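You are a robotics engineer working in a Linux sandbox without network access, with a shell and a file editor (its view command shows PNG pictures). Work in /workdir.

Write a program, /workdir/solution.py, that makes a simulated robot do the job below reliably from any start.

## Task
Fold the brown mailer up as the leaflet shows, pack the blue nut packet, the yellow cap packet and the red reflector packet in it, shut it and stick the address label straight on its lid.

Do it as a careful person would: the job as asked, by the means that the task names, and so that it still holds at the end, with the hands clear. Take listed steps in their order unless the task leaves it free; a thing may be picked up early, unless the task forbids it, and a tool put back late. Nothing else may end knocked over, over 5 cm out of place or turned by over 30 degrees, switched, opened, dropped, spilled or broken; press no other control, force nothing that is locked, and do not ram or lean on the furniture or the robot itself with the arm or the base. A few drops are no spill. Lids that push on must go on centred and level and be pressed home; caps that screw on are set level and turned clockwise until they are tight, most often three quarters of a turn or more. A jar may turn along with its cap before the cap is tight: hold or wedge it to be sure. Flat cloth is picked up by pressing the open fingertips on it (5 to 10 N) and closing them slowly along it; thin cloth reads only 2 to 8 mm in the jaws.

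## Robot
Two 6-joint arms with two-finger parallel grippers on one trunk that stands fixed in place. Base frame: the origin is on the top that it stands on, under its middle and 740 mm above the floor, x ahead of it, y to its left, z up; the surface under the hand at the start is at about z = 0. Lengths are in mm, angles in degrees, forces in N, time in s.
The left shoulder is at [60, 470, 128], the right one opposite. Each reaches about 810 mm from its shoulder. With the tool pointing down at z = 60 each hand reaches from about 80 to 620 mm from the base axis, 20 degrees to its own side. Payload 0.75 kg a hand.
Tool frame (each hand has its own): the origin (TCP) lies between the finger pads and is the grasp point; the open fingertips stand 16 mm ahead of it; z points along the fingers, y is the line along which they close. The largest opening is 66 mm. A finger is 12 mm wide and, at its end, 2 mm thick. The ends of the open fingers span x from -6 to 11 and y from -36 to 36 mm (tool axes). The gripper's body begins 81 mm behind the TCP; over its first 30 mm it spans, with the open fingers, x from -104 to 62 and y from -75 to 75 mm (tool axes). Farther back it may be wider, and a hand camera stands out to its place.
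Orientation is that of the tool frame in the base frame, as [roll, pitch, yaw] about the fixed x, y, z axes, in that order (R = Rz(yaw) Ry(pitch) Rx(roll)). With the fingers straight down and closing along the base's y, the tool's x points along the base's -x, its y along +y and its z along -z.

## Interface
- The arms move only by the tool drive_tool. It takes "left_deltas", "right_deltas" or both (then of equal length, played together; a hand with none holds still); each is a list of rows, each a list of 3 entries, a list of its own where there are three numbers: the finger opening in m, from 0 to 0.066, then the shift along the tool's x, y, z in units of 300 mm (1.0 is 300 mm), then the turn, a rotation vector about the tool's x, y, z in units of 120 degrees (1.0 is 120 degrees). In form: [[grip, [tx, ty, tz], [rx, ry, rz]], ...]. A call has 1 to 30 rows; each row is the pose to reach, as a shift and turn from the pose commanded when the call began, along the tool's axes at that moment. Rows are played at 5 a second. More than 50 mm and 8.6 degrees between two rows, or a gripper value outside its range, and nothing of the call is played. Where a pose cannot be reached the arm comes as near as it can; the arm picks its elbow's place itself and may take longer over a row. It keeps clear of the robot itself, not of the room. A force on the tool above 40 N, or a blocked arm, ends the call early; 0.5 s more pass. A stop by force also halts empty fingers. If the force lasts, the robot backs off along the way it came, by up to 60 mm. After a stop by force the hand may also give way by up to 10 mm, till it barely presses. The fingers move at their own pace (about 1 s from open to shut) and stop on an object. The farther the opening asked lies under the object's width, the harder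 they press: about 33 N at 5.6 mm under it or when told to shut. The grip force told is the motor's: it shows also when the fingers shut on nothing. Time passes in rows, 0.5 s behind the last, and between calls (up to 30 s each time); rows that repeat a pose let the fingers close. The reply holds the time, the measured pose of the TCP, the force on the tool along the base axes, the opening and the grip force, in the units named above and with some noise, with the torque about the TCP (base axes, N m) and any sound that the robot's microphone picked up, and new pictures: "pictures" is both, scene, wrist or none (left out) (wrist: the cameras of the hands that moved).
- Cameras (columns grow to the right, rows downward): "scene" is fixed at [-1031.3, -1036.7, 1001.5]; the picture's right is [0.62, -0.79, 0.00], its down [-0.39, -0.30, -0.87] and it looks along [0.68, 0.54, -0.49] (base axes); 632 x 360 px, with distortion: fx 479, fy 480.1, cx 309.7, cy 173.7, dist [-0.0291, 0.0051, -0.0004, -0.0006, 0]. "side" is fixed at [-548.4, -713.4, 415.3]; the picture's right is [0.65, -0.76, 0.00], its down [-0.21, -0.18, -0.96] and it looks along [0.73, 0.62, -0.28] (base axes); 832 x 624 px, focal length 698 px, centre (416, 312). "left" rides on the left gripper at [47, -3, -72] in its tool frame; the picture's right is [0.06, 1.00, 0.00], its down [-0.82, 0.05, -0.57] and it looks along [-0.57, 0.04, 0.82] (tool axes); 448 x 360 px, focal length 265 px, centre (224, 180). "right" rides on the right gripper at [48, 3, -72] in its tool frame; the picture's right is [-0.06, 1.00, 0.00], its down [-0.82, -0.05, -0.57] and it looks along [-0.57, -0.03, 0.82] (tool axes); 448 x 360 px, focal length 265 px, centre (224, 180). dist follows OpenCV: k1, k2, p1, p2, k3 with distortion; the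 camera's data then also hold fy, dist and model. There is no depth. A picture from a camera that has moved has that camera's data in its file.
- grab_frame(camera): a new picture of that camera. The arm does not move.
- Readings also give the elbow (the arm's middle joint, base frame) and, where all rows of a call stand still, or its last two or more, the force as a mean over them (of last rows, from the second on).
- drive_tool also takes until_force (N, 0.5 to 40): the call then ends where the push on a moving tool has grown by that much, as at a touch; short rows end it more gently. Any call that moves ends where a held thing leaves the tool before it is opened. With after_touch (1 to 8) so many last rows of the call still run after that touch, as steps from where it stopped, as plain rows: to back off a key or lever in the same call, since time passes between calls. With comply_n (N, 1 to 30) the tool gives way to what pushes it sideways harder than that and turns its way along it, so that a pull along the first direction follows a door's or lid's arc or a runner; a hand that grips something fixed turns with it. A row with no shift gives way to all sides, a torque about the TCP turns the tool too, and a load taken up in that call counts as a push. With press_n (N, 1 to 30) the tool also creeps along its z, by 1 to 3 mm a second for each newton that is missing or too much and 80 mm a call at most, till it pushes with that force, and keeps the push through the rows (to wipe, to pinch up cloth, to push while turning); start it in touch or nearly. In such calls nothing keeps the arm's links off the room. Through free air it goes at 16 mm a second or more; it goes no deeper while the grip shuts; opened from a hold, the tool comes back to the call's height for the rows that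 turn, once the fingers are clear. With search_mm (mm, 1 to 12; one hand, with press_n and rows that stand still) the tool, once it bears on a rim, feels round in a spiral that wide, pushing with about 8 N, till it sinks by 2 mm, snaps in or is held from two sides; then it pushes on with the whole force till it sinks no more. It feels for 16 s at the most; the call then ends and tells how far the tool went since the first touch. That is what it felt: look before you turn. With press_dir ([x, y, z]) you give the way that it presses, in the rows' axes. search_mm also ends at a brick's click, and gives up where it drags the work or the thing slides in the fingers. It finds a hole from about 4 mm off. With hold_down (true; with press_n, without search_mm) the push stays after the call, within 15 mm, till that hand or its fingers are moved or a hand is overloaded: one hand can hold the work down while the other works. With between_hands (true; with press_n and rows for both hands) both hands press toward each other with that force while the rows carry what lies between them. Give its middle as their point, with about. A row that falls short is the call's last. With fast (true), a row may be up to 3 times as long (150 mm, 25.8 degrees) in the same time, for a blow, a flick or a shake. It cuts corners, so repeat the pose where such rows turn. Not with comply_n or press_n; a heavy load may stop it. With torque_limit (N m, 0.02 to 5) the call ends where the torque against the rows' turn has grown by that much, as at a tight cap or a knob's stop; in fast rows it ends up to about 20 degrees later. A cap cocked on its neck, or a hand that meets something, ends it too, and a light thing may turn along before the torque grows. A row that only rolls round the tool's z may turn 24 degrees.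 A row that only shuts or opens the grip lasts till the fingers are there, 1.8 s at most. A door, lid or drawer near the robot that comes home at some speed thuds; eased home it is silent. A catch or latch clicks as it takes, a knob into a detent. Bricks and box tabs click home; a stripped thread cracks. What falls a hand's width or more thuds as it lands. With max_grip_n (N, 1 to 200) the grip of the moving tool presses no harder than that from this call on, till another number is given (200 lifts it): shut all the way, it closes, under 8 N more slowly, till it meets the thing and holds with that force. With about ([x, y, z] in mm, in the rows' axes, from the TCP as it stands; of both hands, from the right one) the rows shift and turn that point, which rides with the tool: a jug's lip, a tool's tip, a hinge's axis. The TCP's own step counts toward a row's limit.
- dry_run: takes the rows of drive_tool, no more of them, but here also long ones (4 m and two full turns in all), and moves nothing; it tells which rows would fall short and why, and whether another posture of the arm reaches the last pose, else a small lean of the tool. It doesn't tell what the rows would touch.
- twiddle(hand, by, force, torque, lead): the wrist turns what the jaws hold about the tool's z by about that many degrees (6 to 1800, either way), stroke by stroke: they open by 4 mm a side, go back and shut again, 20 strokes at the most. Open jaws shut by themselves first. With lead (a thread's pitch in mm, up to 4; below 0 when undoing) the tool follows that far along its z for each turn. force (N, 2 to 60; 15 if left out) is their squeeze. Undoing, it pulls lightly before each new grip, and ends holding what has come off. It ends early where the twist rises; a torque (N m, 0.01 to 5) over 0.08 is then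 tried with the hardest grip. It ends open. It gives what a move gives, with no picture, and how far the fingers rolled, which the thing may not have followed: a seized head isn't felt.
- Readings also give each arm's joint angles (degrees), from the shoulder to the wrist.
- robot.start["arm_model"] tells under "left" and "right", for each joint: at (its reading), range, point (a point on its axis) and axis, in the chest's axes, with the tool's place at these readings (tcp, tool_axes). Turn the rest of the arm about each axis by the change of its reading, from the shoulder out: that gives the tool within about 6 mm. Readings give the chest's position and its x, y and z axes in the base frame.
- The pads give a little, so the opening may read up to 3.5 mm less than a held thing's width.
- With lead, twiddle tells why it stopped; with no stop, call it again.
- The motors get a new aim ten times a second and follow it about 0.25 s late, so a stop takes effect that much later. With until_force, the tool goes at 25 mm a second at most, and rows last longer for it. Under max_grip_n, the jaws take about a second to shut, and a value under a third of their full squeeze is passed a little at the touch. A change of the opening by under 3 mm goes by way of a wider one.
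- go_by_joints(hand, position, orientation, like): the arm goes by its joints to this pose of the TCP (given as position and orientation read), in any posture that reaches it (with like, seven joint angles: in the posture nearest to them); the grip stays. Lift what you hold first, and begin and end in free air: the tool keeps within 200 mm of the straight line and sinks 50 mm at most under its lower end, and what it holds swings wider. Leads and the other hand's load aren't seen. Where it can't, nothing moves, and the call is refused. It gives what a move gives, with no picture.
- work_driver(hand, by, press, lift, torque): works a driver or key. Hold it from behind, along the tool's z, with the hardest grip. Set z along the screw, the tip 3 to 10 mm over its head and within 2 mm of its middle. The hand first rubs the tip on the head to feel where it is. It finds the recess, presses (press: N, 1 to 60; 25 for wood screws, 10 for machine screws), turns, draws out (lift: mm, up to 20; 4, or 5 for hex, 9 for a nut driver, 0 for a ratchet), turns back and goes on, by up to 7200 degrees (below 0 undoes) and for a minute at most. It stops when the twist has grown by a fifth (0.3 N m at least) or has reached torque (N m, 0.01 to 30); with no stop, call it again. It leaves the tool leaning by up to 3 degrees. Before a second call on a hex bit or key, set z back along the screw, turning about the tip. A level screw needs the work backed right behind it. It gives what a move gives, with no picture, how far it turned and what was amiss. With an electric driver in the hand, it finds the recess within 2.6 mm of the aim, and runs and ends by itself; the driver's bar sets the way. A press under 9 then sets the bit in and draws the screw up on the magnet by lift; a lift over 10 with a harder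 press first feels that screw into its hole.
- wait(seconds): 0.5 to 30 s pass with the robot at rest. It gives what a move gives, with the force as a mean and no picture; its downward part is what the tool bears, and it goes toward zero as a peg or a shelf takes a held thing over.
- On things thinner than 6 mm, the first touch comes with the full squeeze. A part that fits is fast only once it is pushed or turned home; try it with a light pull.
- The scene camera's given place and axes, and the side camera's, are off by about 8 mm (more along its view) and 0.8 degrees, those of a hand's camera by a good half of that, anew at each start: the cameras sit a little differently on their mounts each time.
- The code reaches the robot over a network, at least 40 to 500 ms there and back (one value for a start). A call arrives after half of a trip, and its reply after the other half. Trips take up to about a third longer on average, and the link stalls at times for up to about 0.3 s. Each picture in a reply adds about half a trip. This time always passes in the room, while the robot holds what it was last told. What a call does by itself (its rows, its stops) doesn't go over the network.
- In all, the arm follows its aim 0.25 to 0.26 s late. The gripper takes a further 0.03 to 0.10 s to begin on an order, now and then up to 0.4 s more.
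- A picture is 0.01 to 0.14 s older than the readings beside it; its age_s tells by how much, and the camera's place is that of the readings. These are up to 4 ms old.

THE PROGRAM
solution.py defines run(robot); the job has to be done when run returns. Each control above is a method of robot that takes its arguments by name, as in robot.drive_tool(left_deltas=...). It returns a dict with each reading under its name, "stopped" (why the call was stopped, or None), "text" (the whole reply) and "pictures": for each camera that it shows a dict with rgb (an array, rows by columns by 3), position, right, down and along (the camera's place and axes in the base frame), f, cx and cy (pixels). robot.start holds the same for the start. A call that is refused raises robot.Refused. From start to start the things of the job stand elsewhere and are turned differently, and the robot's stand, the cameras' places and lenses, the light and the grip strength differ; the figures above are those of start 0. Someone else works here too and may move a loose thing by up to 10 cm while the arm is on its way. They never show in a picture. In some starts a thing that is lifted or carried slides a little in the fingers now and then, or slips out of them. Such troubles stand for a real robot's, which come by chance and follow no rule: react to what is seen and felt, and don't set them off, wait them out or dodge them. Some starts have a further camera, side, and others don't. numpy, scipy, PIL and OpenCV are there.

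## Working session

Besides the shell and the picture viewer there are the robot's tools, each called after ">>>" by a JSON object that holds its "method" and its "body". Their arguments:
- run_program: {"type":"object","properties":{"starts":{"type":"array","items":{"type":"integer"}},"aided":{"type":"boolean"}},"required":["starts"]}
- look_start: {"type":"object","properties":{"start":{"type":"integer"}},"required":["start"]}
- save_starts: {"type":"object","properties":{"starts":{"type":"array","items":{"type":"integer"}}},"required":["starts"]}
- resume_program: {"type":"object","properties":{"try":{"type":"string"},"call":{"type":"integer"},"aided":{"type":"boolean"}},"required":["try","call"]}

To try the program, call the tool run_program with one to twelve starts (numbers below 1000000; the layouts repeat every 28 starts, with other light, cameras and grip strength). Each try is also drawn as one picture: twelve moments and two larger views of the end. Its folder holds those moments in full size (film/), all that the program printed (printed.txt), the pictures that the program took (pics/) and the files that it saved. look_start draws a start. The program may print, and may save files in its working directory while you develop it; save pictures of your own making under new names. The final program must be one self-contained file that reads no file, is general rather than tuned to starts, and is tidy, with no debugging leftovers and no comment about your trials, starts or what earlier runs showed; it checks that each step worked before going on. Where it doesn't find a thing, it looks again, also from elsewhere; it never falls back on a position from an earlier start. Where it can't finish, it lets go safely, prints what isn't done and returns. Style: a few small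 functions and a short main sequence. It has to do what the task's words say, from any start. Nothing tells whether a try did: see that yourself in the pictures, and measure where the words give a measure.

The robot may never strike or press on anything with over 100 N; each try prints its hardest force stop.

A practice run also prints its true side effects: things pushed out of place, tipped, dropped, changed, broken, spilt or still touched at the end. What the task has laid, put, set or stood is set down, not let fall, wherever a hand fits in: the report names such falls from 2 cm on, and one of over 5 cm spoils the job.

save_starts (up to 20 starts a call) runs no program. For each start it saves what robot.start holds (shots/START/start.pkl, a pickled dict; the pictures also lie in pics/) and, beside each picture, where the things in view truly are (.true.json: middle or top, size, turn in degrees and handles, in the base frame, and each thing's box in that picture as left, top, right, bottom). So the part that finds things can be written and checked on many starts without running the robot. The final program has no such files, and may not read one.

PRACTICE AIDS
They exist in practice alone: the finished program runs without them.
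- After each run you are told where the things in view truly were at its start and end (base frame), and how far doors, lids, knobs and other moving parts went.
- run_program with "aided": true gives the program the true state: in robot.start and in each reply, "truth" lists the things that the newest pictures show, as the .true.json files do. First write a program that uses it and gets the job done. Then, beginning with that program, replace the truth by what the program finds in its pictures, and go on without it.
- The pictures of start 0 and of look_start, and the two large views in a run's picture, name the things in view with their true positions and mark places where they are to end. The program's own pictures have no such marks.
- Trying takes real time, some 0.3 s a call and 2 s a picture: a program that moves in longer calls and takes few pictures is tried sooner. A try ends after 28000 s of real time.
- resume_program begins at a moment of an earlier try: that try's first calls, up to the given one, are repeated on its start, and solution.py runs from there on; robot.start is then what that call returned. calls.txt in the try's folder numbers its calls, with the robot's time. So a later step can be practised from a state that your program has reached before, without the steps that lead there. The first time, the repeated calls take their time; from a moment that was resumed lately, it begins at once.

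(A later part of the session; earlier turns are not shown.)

```bash
cd /workdir; cat dev/main.py dev/dbg.py dev/mk.sh dev/var.py dev/dry.py dev/box.py
```

```text
# ---------------------------------------------------------------- the job

def withdraw(rig):
    """Lets go of the mailer after a step that failed."""
    for arm in rig.arms:
        arm.bearing = 0
        if arm.goal[2, 3] < 215:
            try:
                release(rig, arm, 45, min(max(arm.gap + 20, 30), OPEN))
            except Trouble as trouble:
                print(trouble)


def plan(rig, box):
    """The steps: what each is called, what does it, and what shows that it is done."""
    left, right = rig.arms
    label = Slab('address label', (80, 56, 0))
    blue, red, yellow = (Slab('blue nut packet', (70, 45, 16), (209, 12, .33)), Slab('red reflector packet', (75, 40, 16), (1, 10, .38)),
                         Slab('yellow cap packet', (80, 46, 16), (45, 6, .47)))

    def bent(angle, *names):
        return lambda: all(box.angles[name] > angle for name in names)
    return (
        ('front wall', lambda: front_wall(rig, box), bent(68, 'front')),
        ('back wall', lambda: back_wall(rig, box), bent(64, 'back')),
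        ('right ears', lambda: ears(rig, box, right), bent(72, 'right_back_ear', 'right_front_ear')),
        ('right wall', lambda: right_wall(rig, box), lambda: 'right' in box.locked),
        ('left ears', lambda: ears(rig, box, left), bent(72, 'left_back_ear', 'left_front_ear')),
        ('left wall', lambda: left_wall(rig, box), lambda: 'left' in box.locked),
        ('blue packet', lambda: pack(rig, box, blue, -1), lambda: packed(box, blue)),
        ('red packet', lambda: pack(rig, box, red, 1), lambda: packed(box, red)),
        ('yellow packet', lambda: pack(rig, box, yellow, 0), lambda: packed(box, yellow)),
        ('right wing', lambda: wing(rig, box, right), bent(78, 'right_wing')),
        ('left wing', lambda: wing(rig, box, left), bent(78, 'left_wing')),
        ('tuck flap', lambda: tuck(rig, box), lambda: box.angles['tuck'] > 44 and box.angles['lid'] > 15),
        ('lid', lambda: shut(rig, box), bent(82, 'lid')),
        ('label', lambda: stick_label(rig, box, label), lambda: labelled(label)))


def attempt(rig, box, name, do, done):
    for _ in range(TRIES):
        try:
            do()
        except Trouble as trouble:
            print(f'{name}: {trouble}')
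            withdraw(rig)
        inspect(rig, box)
        if done():
            return True
    return False
TRIES = 2

# ======== development overlay
import pickle, base64, inspect as _insp, time as _time
np.set_printoptions(precision=1, suppress=True, linewidth=170)
LOG = open('log.txt', 'w'); LOOKS = []
def log(*a): print(*a, file=LOG, flush=True)
def arr(v, d=0): return '[' + ' '.join(f'{x:.{d}f}' for x in v).replace('-0 ', '0 ') + ']'
def short(k): return k.replace('left_', 'L').replace('right_', 'R').replace('_', '')
class Dev:
    truth = {}; old = {}; rig = None; box = None
    def __init__(s, robot, n): s.r, s.n, s.start = robot, n, robot.start; s.note(robot.start)
    def note(s, r):
        Dev.now = {t['name'].replace('brown mailer ', '').replace('brown mailer', 'base').replace('wall top', 'top').replace(' wall', '').replace('lid wing', 'wing').replace(' flap', '').replace(' ', '_'): t for t in r.get('truth', [])}
        Dev.truth.update(Dev.now); Dev.reply = r
    def __getattr__(s, k):
        def f(**a):
            s.n += 1; r = getattr(s.r, k)(**a); s.note(r)
            if r.get('heard'): log('SOUND', s.n, r['heard'])
            if r.get('stopped'): log('STOP', s.n, r['stopped'][:130]); print('STOP', s.n, where(), r['stopped'][:110])
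            return r
        return f
def where():
    fr = [f.function + ':' + str(f.lineno) for f in _insp.stack(0) if f.function not in ('go', 'move', 'play', 'f', 'where', 'state', '<lambda>', 'grip', '_play', '_look', 'attempt', 'run', '_track') and 'solution' in f.filename]
    return '<'.join([fr[0]] + [x.split(':')[0] for x in fr[1:3]]) if fr else ''
def true_place():
    m = Dev.truth['base']; return np.array([*m['centre'][:2], (m['yaw'] + 180) % 180 - 90])
def true_angles(): return {k: t['now'] for k, t in Dev.truth.items() if 'now' in t}
def state(arms):
    known = 'base' in Dev.truth
    B = planar(*true_place()) if known else Dev.box.pose
    s = f"{Dev.rig.robot.n} {where()} t={Dev.reply.get('clock', 0):.0f}" + (f" box={arr(true_place())}t{Dev.truth['base']['tilt']}" if known else '')
    for a in arms: s += f" {a.side[0].upper()}{arr(apply(inv(B) @ a.pose, TIP))} e{arr(a.pose[:3, 3] - a.goal[:3, 3])} F{arr(a.force)} g={a.gap}"
    ch = {k: round(v) for k, v in true_angles().items() if abs(v - Dev.old.get(k, 0)) > 1.5}; Dev.old.update(ch)
    if any(apart(a.pose, a.goal) > 30 for a in arms): log('TEXT', [l[:200] for l in Dev.reply['text'].split('\n') if not re.match('clock|left_|right_|chest|truth', l)][:3], *[arr(a.q) for a in arms])
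    w = where()
    if known and any(k in w for k in ('work_in', 'press_home', 'close_roll', 'roll_over', 'gather', 'stand_up')):
        A = true_angles(); sd = 'left' if 'right' in Dev.box.locked else 'right'; o, t, i = (A[sd + k] for k in ('_outer', '_top', '_inner')); c = np.radians(np.cumsum([o, t, i])); L = np.array([59, 6.7, 60.1])
        ch = {k: v for k, v in ch.items() if k not in (sd + '_outer', sd + '_top', sd + '_inner', 'front', 'back')}
        s += f" o{o} t{t} i{i} tab({98 + L @ np.cos(c):.1f},{1.5 + L @ np.sin(c):.1f}) f{A['front']} b{A['back']}"
    log(s, ' '.join(f'{short(k)}={v}' for k, v in sorted(ch.items())))
_play0, _view0, _look0, _track0 = Rig.play, Rig.views, look, track
def _play(s, tracks, pictures='none', **o):
    try: return _play0(s, tracks, pictures, **o)
    finally: pictures == 'none' and state(tracks)
def _view(s, *arms):
    vs = _view0(s, *arms)
    for v in vs:
        p = dict(Dev.reply['pictures'][v.arm.side]); p['rgb'] = cv2.imencode('.png', p['rgb'])[1]; Dev.views.append((p, v.arm.side, v.q, v.gap, s.robot.n))
    return vs
Dev.views = []
def keep(kind, prior=None):
    LOOKS.append(dict(kind=kind, where=where(), n=Dev.rig.robot.n, views=Dev.views, prior=prior, cal={a.side: (a.offsets.copy(), a.seat.copy(), a.mount, a.white, a.stand.copy()) for a in Dev.rig.arms}, truth=pickle.loads(pickle.dumps(Dev.truth)), fresh=list(Dev.now)))
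    Dev.views = []
    with open('looks.pkl', 'ab') as f: pickle.dump(LOOKS.pop(), f)
def _track(box, views):
    ok = _track0(box, views); Dev.sup.append('%d/%.2f' % ok); return ok
def _look(rig, box, *arms):
    if Dev.views: keep('other')
    prior = pickle.loads(pickle.dumps(box.__dict__)); Dev.sup = []; t = _time.process_time()
    ok = _look0(rig, box, *arms); keep('look', prior)
    s = f"{rig.robot.n} LOOK {where()} {''.join(a.side[0] for a in arms or rig.arms)} {'ok' if ok else 'BAD'} {' '.join(Dev.sup)} {_time.process_time() - t:.1f}s"
    if 'base' in Dev.truth:
        tr = true_angles(); s += f" err={arr(box.place - true_place(), 1)} " + ' '.join(f'{short(k)}={v:.0f}({tr[k]:.0f})' for k, v in box.angles.items() if k in tr and abs(v - tr[k]) > 3)
    else: s += f" {arr(box.place, 1)} " + ' '.join(f'{short(k)}={v:.0f}' for k, v in box.angles.items() if k in box.unsure and abs(v - Dev.old.get(k, 0)) > 2); Dev.old.update(box.angles)
    log(s)
    if not ok: print(s)
    return ok
Rig.play, Rig.views, look, track = _play, _view, _look, _track
_follow0 = follow
def follow(thing, view, *a):
    prior = pickle.loads(pickle.dumps(thing.__dict__)); ok = _follow0(thing, view, *a); t = Dev.now.get(thing.name.replace(' ', '_')); keep('follow', prior)
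    yaw = np.degrees(np.arctan2(thing.pose[1, 0], thing.pose[0, 0]))
    log(Dev.rig.robot.n, 'FOLLOW', where(), thing.name[:3], ok, arr(thing.place, 1), t and 'err=' + arr(np.r_[thing.pose[:3, 3] - (0, 0, thing.size[2] / 2) - t['centre'], (yaw - t['yaw'] + 45) % 90 - 45], 1) + f" tilt {t['tilt']}")
    return ok
def run(robot):
    marks, first = {}, None
    start = robot.start
    if RESUME:
        first, (n, arms, boxd, clicks) = min(pickle.loads(base64.b64decode(RESUME)), key=lambda m: sum(np.abs(a['q'] - read_joints(start, a['side'])).sum() for a in m[1][1]))
        start['pictures'] = {a['side']: dict(rgb=np.zeros((9, 9, 3)), position=(0, 0, 0), right=(1, 0, 0), down=(0, 1, 0), along=(0, 0, 1)) for a in arms}
    Dev.rig = rig = Rig(Dev(robot, n if RESUME else 0)); Dev.box = box = Box()
    if RESUME:
        box.__dict__.update(boxd); rig.clicks = clicks
        for a, d in zip(rig.arms, arms): a.__dict__.update(d); a.aim = Aim(*d['aim'])
    else:
        try: survey(rig, box)
        except Trouble as t: print('SURVEY', t); keep('survey'); return
        keep('survey'); log('cal', *[arr(v, 1) for a in rig.arms for v in (a.offsets, a.stand[:5])], arr(box.place - true_place(), 1) if 'base' in Dev.truth else '')
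    if not RESUME and EXTRA: EXTRA(rig, box); keep('extra')
    done = []
    try:
        for name, do, ok in plan(rig, box):
            if first and name != first: continue
            first = None
            marks[name] = pickle.loads(pickle.dumps((rig.robot.n, [{**a.__dict__, 'aim': tuple(a.aim)} for a in rig.arms], box.__dict__, rig.clicks)))
            pickle.dump(marks, open('marks.pkl', 'wb')); log('==', name, rig.robot.n)
            if name == UNTIL: break
            if not attempt(rig, box, name, do, ok): print('FAILED', name); assert 'packet' in name, name
            done.append(name)
    except Trouble as t: print('GAVE UP', name, t)
    except AssertionError: pass
    if Dev.views: keep('other')
    print('done', len(done), done[-1:], 'cpu', round(_time.process_time()))
#!/bin/sh
# [UNTIL=step] mk.sh [TRY:MARK[:STEP] ...]
cd /workdir; cat dev/geo.py dev/box.py dev/see.py dev/arm.py dev/hands.py dev/fold.py dev/goods.py dev/main.py dev/var.py dev/dbg.py > solution.py
python3 - "$UNTIL" "$@" >> solution.py <<'P'
import sys,pickle,base64,glob
u,*R=sys.argv[1:]
print('UNTIL =',repr(u)); out=[]
for r in R:
    t,s,*n=r.split(':'); d=glob.glob(f'runs/{t}')[0]; m=pickle.load(open(d+'/marks.pkl','rb'))[s]
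    out.append((n[0] if n else s,m)); print('resume',d[5:],'call',m[0],file=sys.stderr)
print('RESUME =',base64.b64encode(pickle.dumps(out)) if out else None)
P
python3 -m py_compile solution.py
EXTRA = None
"""dry.py LAYOUTS [function filters]: runs the steps without physics; reports reach and collisions per call."""
import sys,pickle,inspect,json,glob,os
sys.path.insert(0,'/workdir/dev'); os.makedirs('/tmp/dry',exist_ok=True); os.chdir('/tmp/dry')
import numpy as np, chk, types
S=types.ModuleType('S'); src=open('/workdir/solution.py').read(); src=src[:src.index('# ======== dev')]; exec(compile(src,'solution.py','exec'),S.__dict__)
FILT=[a for a in sys.argv[2:]]; seen={}
class Fake(S.Rig):
    def play(s,tracks,**o):
        s.capped=o.get('max_grip_n',8 if s.capped else 200)<100
        fr=[f for f in inspect.stack(0) if f.filename=='solution.py' and f.function not in('go','move','run','grip','<lambda>')]
        on=not FILT or any(f.function in FILT for f in fr)
        worst={}; qs={a.side:[] for a in tracks}
        for i in range(max(map(len,tracks.values()))):
            for a,t in tracks.items():
                aim=t[min(i,len(t)-1)]; q=S.joints_for(a.side,aim.pose,a.q)
                if q is None: worst[a.side+' UNREACH']=0
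                else:
                    if np.abs(q-a.q).max()>25: worst[a.side+' JUMP']=-int(np.abs(q-a.q).max())
                    a.q=q; qs[a.side].append(q)
                a.aim=aim; a.gap=43 if any(f.function=="pack" for f in fr) and aim.grip<5 else max(aim.grip,3)+(17 if s.capped and aim.grip<60 else 0); a.force=-aim.push
            if on and (i%2==0 or i==len(t)-1):
                out,_=chk.check({a.side:(a.goal,a.gap) for a in s.arms},near={a.side:a.q for a in s.arms},lim=8)
                if s.panels:
                    bp=chk.box_parts(s.box.pose,s.box.angles)
                    for a in tracks: out.update(chk.near_pairs(chk.hand_parts(a.goal,a.gap)[0],bp,5,a.side[0].upper()+':'))
                for k,v in out.items(): worst[k]=min(v,worst.get(k,99))
        s.rows+=i+3.5; s.calls+=1
        if any(f.function=='work_in' for f in fr): s.clicks+=1
        for side,q in qs.items():
            if q:
                q=np.array(q)
                for k,v in (('q5lo',np.abs(q[:,4]).min()-18),('q46',165-np.abs(q[:,[3,5]]).max()),('q5hi',120-q[:,4].max()),('q3lo',q[:,2].min()-34),('q3hi',170-q[:,2].max()),('own',min(np.hypot(*(S.links(side,k)[4][:2,3]-S.SHOULDER[side][:2])) for k in q)-200)):
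                    if v<0: worst[side[0]+k]=int(v)
        if on:
            key='<'.join(f'{f.function}:{f.lineno}' for f in fr[:3])
            for k,v in worst.items():
                d=seen.setdefault(key,{}); d[k]=min(d.get(k,(99,)),(v,s.n))
    carry=None; capped=False; panels=False; rows=0; calls=0
    def move(s,paths,grip=None,push=None,mm=30,degrees=6,free=False,**o):
        s.panels=any(f.function in("travel","pack") for f in inspect.stack(0)[:4]); return super().move(paths,grip,push,mm,degrees,False,**o)
    def views(s,*a): s.pics+=len(a); return [None]*len(a)
    def scene(s): pass
    pics=0
def look(rig,box,*a): rig.pics+=len(a or rig.arms); return True
S.look=look; S.calibrate=lambda *a:0; S.support=lambda *a:(99,1)
for n in (range(28) if sys.argv[1]=='all' else map(int,sys.argv[1].split(','))):
    class Rb: start=pickle.load(open(f'/workdir/shots/{n}/start.pkl','rb'))
    T={t['name']:t for f in glob.glob(f'/workdir/shots/{n}/pics/*.true.json') for t in json.load(open(f))['things']}; m=T['brown mailer']
    chk.place_world(T)
    def search(box,*a): box.place[:]=*m['centre'][:2],(m['yaw']+180)%180-90; return 1
    S.search=search; S.TRUTH=T; S.__dict__['print']=print
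    if os.path.exists('/workdir/dev/dryx.py'): exec(open('/workdir/dev/dryx.py').read())
    rig=Fake(Rb); rig.n=n; rig.box=box=S.Box()
    try:
        S.survey(rig,box)
        for name,do,done in S.plan(rig,box):
            if name==os.environ.get('UNTIL'): break
            do(); S.inspect(rig,box)
    except S.Trouble as t: print(n,'TROUBLE',t,[f'{f.function}:{f.lineno}' for f in inspect.trace(0)][-4:])
for k,d in seen.items(): print(k,' '.join(f'{a}={v}'+(f'@{n}' if sys.argv[1]!='0' else '') for a,(v,n) in d.items()))
print('calls',rig.calls,'sim s',round(rig.rows*.2),'pics',rig.pics)

# ---------------------------------------------------------------- the mailer
# Its frame lies on the table under the middle of the base; x runs to the lid, y to the left.

CARD = 3.


def mirrored(half):
    return half + [(x, -y) for x, y in reversed(half)]


def build_panels():
    """name: (parent, a point of its crease, the crease's axis, outline on the flat blank)."""
    ear = [(58.5, 94.7), (58.5, 143), (62, 147), (97, 147), (110.5, 123), (112.5, 94.7)]
    notch = [(-115.5, 10), (-111, 9), (-107, 5.5), (-105.5, 0.1)]
    panels = {
        'base': (None, None, None, mirrored([(-56.5, 98), (56.5, 98)])),
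        'front': ('base', (-56.5, 0), (0, 1, 0), mirrored(notch[::-1] + [(-115.5, 94.7), (-56.5, 94.7)])),
        'back': ('base', (56.5, 0), (0, -1, 0), mirrored([(56.5, 94.7), (115.5, 94.7)])),
        'lid': ('back', (115.5, 0), (0, -1, 0), mirrored([(115.5, 87), (225, 87)])),
        'tuck': ('lid', (225, 0), (0, -1, 0), mirrored([(225, 83), (257, 83), (267, 80.3), (274.3, 73), (277, 63)]))}
    for s, sign in (('left', 1), ('right', -1)):
        for name, parent, crease, outline in (
                ('front_ear', 'front', 94.7, [(-x, y) for x, y in ear[::-1]]),
                ('back_ear', 'back', 94.7, ear),
                ('wing', 'lid', 87, [(116.5, 87), (120, 103), (130, 116), (145, 128), (165, 137), (200, 137), (218, 87)]),
                ('outer', 'base', 98, [(-56.5, 98), (-56.5, 157), (56.5, 157), (56.5, 98)]),
                ('top', s + '_outer', 157, [(-53, 157), (-53, 163.7), (53, 163.7), (53, 157)]),
                ('inner', s + '_top', 163.7, [(-53, 163.7), (-49.5, 221), (49.5, 221), (53, 163.7)])):
            panels[s + '_' + name] = (parent, (0, sign * crease), (sign, 0, 0), [(x, sign * y) for x, y in outline[::sign]])
    return panels


PANELS = build_panels()


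def panel_frames(angles):
    """For each panel, the transform from the flat blank to its folded place."""
    frames = {'base': np.eye(4)}
    for name, (parent, point, axis, _) in PANELS.items():
        if parent:
            frames[name] = frames[parent] @ turn(axis, angles.get(name, 0), np.r_[point, CARD / 2])
    return frames



class Box:
    """Where the mailer is thought to lie (x, y, turn), its creases' angles, and how unsure those are."""

    def __init__(self):
        self.place, self.angles = np.zeros(3), {name: 0. for name in PANELS if name != 'base'}
        self.unsure, self.locked = {}, set()

    @property
    def pose(self):
        return planar(*self.place)

    def frame(self, panel, **angles):
        return self.pose @ panel_frames({**self.angles, **angles})[panel]

    def way(self, x, y, z):
        """A direction given in the mailer's axes."""
        return apply(turn('z', self.place[2]), (x, y, z))

    def expect(self, unsure, **angles):
        self.angles.update(angles)
        self.unsure.update(dict.fromkeys(angles, unsure))
```

```bash
cd /workdir; cat dev/goods.py; cat /tmp/dp.py; cat /tmp/dp2.py
```

```text
# ---------------------------------------------------------------- packing and labelling

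LID_TOP = 61.


def peer(rig, arm, target, height=290):
    """A picture of a spot, from above."""
    out = unit(np.subtract(target, SHOULDER[arm.side]) * (1, 1, 0))
    travel(rig, arm, looking(arm, target + height * (UP - .4 * out), target, np.degrees(np.arctan2(out[1], out[0]))), grip=OPEN, over=170)
    return rig.views(arm)[0]


def locate(rig, thing, level, spots):
    for x, y in spots:
        if spot(thing, peer(rig, rig.right, (x, y, level), 330 - level), level):
            return
    raise Trouble(f'the {thing.name} is not to be seen')


def packed(box, packet):
    """Whether a packet lies in the mailer, out of the way of the wings and the tuck flap."""
    corners = apply(inv(box.pose) @ packet.pose, packet.corners)
    return np.all((corners > (-49, -85, -9)) & (corners < (60, 85, 45)))


def packet_grasp(packet):
    """The tool across a packet, leaning away from the robot's post and from the label."""
    packet.place[3] = (packet.place[3] + 60) % 180 - 60
    aside = packet.pose[:2, 1] @ (-.09, -.11)
    return aimed((3, 0, -9), (.2, aside, 1), (1, 0, 0))


def take_packet(rig, box, packet):
    """Gives the tool's pose in the packet's frame, or None if it lies in the mailer already."""
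    arm, seen = rig.right, False
    for _ in range(5):
        if not seen:
            locate(rig, packet, 28, ((90, -190), (130, -50), (box.place[0] - 20, box.place[1]), (30, -250), (240, -200)))
        if packed(box, packet):
            return None
        held = packet_grasp(packet)
        travel(rig, arm, shift(0, 0, 60) @ packet.pose @ held, grip=packet.size[1] + 15, over=170)
        seen = follow(packet, rig.views(arm)[0])
        if seen and apart(shift(0, 0, 60) @ packet.pose @ held, arm.goal) < 12:
            rig.go(arm, shift(0, 0, 22) @ packet.pose @ held, mm=15, free=True)
            rig.go(arm, packet.pose @ held, mm=10)
            rig.grip(arm, 0, 6, max_grip_n=18)
            if abs(arm.gap - packet.size[1]) > 6:
                raise Trouble(f'the fingers have missed the {packet.name}')
            return held
    raise Trouble(f'the {packet.name} does not stay in place')


def pack(rig, box, packet, s):
    """Lays a packet in the mailer's middle, or, tipped so that the fingers clear the wall, at the side s."""
    arm, width = rig.right, packet.size[1]

    def lying(tip):
        return (box.pose @ shift(3, s * (78 - width), CARD + .5) @ turn('x', tip * s)
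                @ shift(0, s * width / 2, packet.size[2]) @ turn('z', 180))

    def doors():
        return [shift(*box.way(x, y * s, z)) @ lying(14) @ held for x, y, z in ((-25, -8, 92), (-5, -6, 70))]
    held = take_packet(rig, box, packet)
    if held is None:
        return
    rig.go(arm, shift(0, 0, 30) @ arm.goal, mm=15)
    travel(rig, arm, doors()[0], over=130, gently=True)
    if not look(rig, box, rig.left):
        inspect(rig, box, rig.left)
    rig.go(arm, *doors(), shift(0, 0, 12) @ lying(14) @ held, free=True, mm=20)
    rig.go(arm, lying(14) @ held, mm=4)
    rig.go(arm, *[arm.goal] * 4, back(arm.goal, 20), *doors()[::-1], grip=width + 7, max_grip_n=200)
    packet.put(lying(0))
    if not follow(packet, rig.views(arm)[0]):
        locate(rig, packet, 19, [box.place[:2] + (-20, y) for y in (30 * s, 60 * s + 20)])


def label_hand(pitch, x=-26., z=0.):
    """The tool pinching the label's near end, in the frame of the label as it lies flat."""
    return aimed((x, 0, z), (-np.cos(np.radians(pitch)), 0, np.sin(np.radians(pitch))), (0, 1, 0))


def take_label(rig, label):
    """Pinches the end that stands out from the feeder, and peels the label off. Gives the hand's turn away from the post."""
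    arm = rig.right
    locate(rig, label, 87, ((220, -200), (180, -130), (250, -270)))
    if not follow(label, peer(rig, arm, label.place[:3].copy(), 170), (8, 8, 3, 8, .01)):
        raise Trouble('the label is not clearly seen')
    label.place[3] = (label.place[3] + 90) % 180 - 90
    askew = turn('y', np.interp(label.place[1], (-190, -150), (0, -12)), TIP)
    grasp = label.pose @ label_hand(20) @ askew
    travel(rig, arm, back(grasp, 45), grip=30, over=190)
    rig.go(arm, back(grasp, 32), free=True)
    rig.go(arm, grasp, mm=10)
    rig.grip(arm, 0, 5)
    rig.go(arm, *[label.pose @ label_hand(20, x - 26, z) @ askew for x, z in ((1, 8), (4, 20), (9, 35), (12, 60))], mm=4)
    rig.go(arm, label.pose @ label_hand(31, 50, 80) @ askew, mm=15)
    return askew


def over_lid(rig, box):
    """The left hand's view from straight above the label's place."""
    eye, target = apply(box.pose, [(35, 66, 278), (12, -18, LID_TOP)])
    travel(rig, rig.left, looking(rig.left, eye, target, -80), grip=OPEN, over=200)
    return rig.views(rig.left)[0]


def regrip(rig, box, label, askew):
    """The tool's turn and shift on the label, as the other hand's camera sees them."""
    hinge = label_hand(-6, 0)
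    label.frame, label.place[:] = rig.right.pose @ inv(hinge @ askew), (26, 0, 0, 0, 0)
    if not follow(label, over_lid(rig, box), (5, 5, 1, 8, 3), (22, 14, 8, 5, 3)):
        raise Trouble('the label is not in the fingers')
    x, y, _, yaw, _ = label.place
    return inv(hinge) @ inv(planar(x, y, yaw) @ shift(-26, 0, 0)) @ hinge @ askew


def thumb(x, y, z=0.):
    return aimed((x, y, z), (.3, .35, 1), (0, 1, 0))


def make_room(rig, box):
    """Draws the shut mailer away from the robot's post, which the hand with the label has to pass."""
    for _ in range(3):
        if box.place[0] > 262:
            return
        press(rig, rig.left, box.pose @ thumb(0, 0, LID_TOP), 9)
        box.place[0] = 275
        rig.go(rig.left, (rig.left.goal, (4, 0, -9)), box.pose @ thumb(0, 0, LID_TOP), mm=5)
        let_up(rig, rig.left)
        inspect(rig, box)


def stick_label(rig, box, label):
    """Sets the label's far end on the lid, rolls the rest down, lets go of it and dabs it flat."""
    helper, arm = rig.arms
    make_room(rig, box)
    askew = take_label(rig, label)
    if not look(rig, box, helper):
        inspect(rig, box, helper)
    spot_on_lid = box.pose @ shift(2, -18, LID_TOP)
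    travel(rig, arm, spot_on_lid @ label_hand(31, -14, 58) @ askew, over=170, gently=True)
    askew = regrip(rig, box, label, askew)
    way_down = ((31, -13.5, 50), (31, -13.5, 40), (32, -19, 31), (34, -23.5, 21), (37, -26.5, 12), (40, -28, 6))
    path = [spot_on_lid @ label_hand(*at) @ askew for at in way_down]
    rig.go(arm, path[0], free=True, mm=10)
    rig.go(arm, *path[1:], mm=3)
    press(rig, helper, spot_on_lid @ thumb(22, 0), 8, over=200)
    rig.go(arm, *[(shift(*box.way(.32 * gap, 0, .38 * gap)) @ path[-1], None, gap) for gap in (4, 8, 8)])
    rig.go(arm, *[shift(*box.way(*way)) @ arm.goal for way in ((-8, 0, 0), (-20, 0, 3))], mm=3)
    rig.go(arm, shift(*box.way(0, -60, 50)) @ arm.goal, shift(*box.way(40, -170, 90)) @ arm.goal)
    let_up(rig, helper, mm=12)
    for x, y in ((8, 0), (-6, 0), (-20, 0), (-34, 0), (-33, 20), (-33, -20), (0, -20), (0, 20), (35, 20), (35, 0), (35, -20)):
        lifted, down = (spot_on_lid @ thumb(x, y, z) for z in (11, 0))
        rig.go(helper, lifted, down, (down, -6 * UP), (down, 0 * UP), lifted, mm=8)
    check_label(rig, box, label)


def check_label(rig, box, label):
    """Finds the label on the lid; its place is then given in the mailer's frame."""
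    view = over_lid(rig, box)
    track(box, [view])
    label.frame, label.place[:] = box.pose, (2, -18, LID_TOP, 0, 0)
    if not follow(label, view, (8, 8, 1, 8, .01), (22, 14, 8, 5, 3)):
        label.frame = np.eye(4)
        raise Trouble('the label is not on the lid')


def labelled(label):
    x, y, _, yaw, _ = label.place
    return abs(x - 2) < 15 and abs(y + 18) < 15 and abs(yaw) < 6 and not np.allclose(label.frame, np.eye(4))
exec(open('/workdir/dev/t.py').read())
import chk, itertools, sys, pickle
place=tuple(map(float,sys.argv[1].split(',')))
box=Box(); box.place[:]=place
box.angles.update(front=91,back=88,lid=3,tuck=20,right_front_ear=90,right_back_ear=90,right_outer=90,right_top=80,right_inner=100,left_front_ear=-15)
flap='left_back_ear'
A=(0,20,40,60,80,100,130,166)
LO=(.1,.3,.5,.7,.9,1.1,1.3); LI=(-.5,-.3,-.1,.1,.3,.5,.7,.9,1.1); RO=np.arange(-180,180,15)
S={}
for a in A:
    bp=chk.box_parts(box.pose,{**box.angles,flap:a}); ear={flap:bp.pop(flap)}
    bp={k:v for k,v in bp.items() if k in('back','lid','tuck','left_wing','front','left_front_ear','left_outer','left_inner')}
    S[a]=[]
    for lo,li,ro in itertools.product(LO,LI,RO):
        T=stroke_pose(box,flap,[(0,lo,li,ro),(200,lo,li,ro)],a)
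        for near in (np.array([0,0,90,0,90,0]),):
            q=joints_for('left',T,near)
            if q is None: continue
            own=np.hypot(*(links('left',q)[4][:2,3]-SHOULDER['left'][:2]))
            m=min((abs(q[4])-18)/2,(168-np.abs(q[[3,5]]).max())/2,(122-q[4]),(own-200)/2+4)
            if m<2: continue
            P,_=chk.hand_parts(T,0,'left',q); P.pop('upper')
            e=min(chk.dist(P[k],ear[flap]) for k in('f+','f-'))
            if e<-7: continue
            c=min(chk.dist(v,w)-(0 if k in('f+','f-') else 5) for k,v in P.items() for w in bp.values())
            if c<1: continue
            c=min(c,min(chk.dist(v,chk.WORLD[w])-8 for v in P.values() for w in('foot','block','bar','lbase','leaflet')), min(apply(U,h.v)[:,2].min()-8 for h,U in P.values()))
            if c<1: continue
            S[a].append(((lo,li,ro),q,min(m,c,12),e))
    print(a,len(S[a]),flush=True)
pickle.dump(S,open(f'/tmp/dp_{sys.argv[1]}.pkl','wb'))
import pickle,numpy as np,sys
S=pickle.load(open(sys.argv[1],'rb')); A=sorted(S)
best={i:(max(0,10-s[2])**2+max(0,-s[3])**2*.3,[s]) for i,s in enumerate(S[A[0]])}
for a0,a in zip(A,A[1:]):
    new={}; P=list(best.values()); Q=np.array([p[1][-1][1] for p in P]); C=np.array([p[0] for p in P])
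    for i,s in enumerate(S[a]):
        d=np.abs(Q-s[1]); c=C+((d/(a-a0))**2).sum(1)*(a-a0)*.15+max(0,10-s[2])**2+max(0,-s[3])**2*.3
        k=c.argmin(); new[i]=(c[k],P[k][1]+[s])
    best=new
c,p=min(best.values(),key=lambda v:v[0]); print(c)
for a,s in zip(A,p): print(a,tuple(map(float,s[0])),s[1].round().astype(int).tolist(),round(s[2]),round(s[3]))
```

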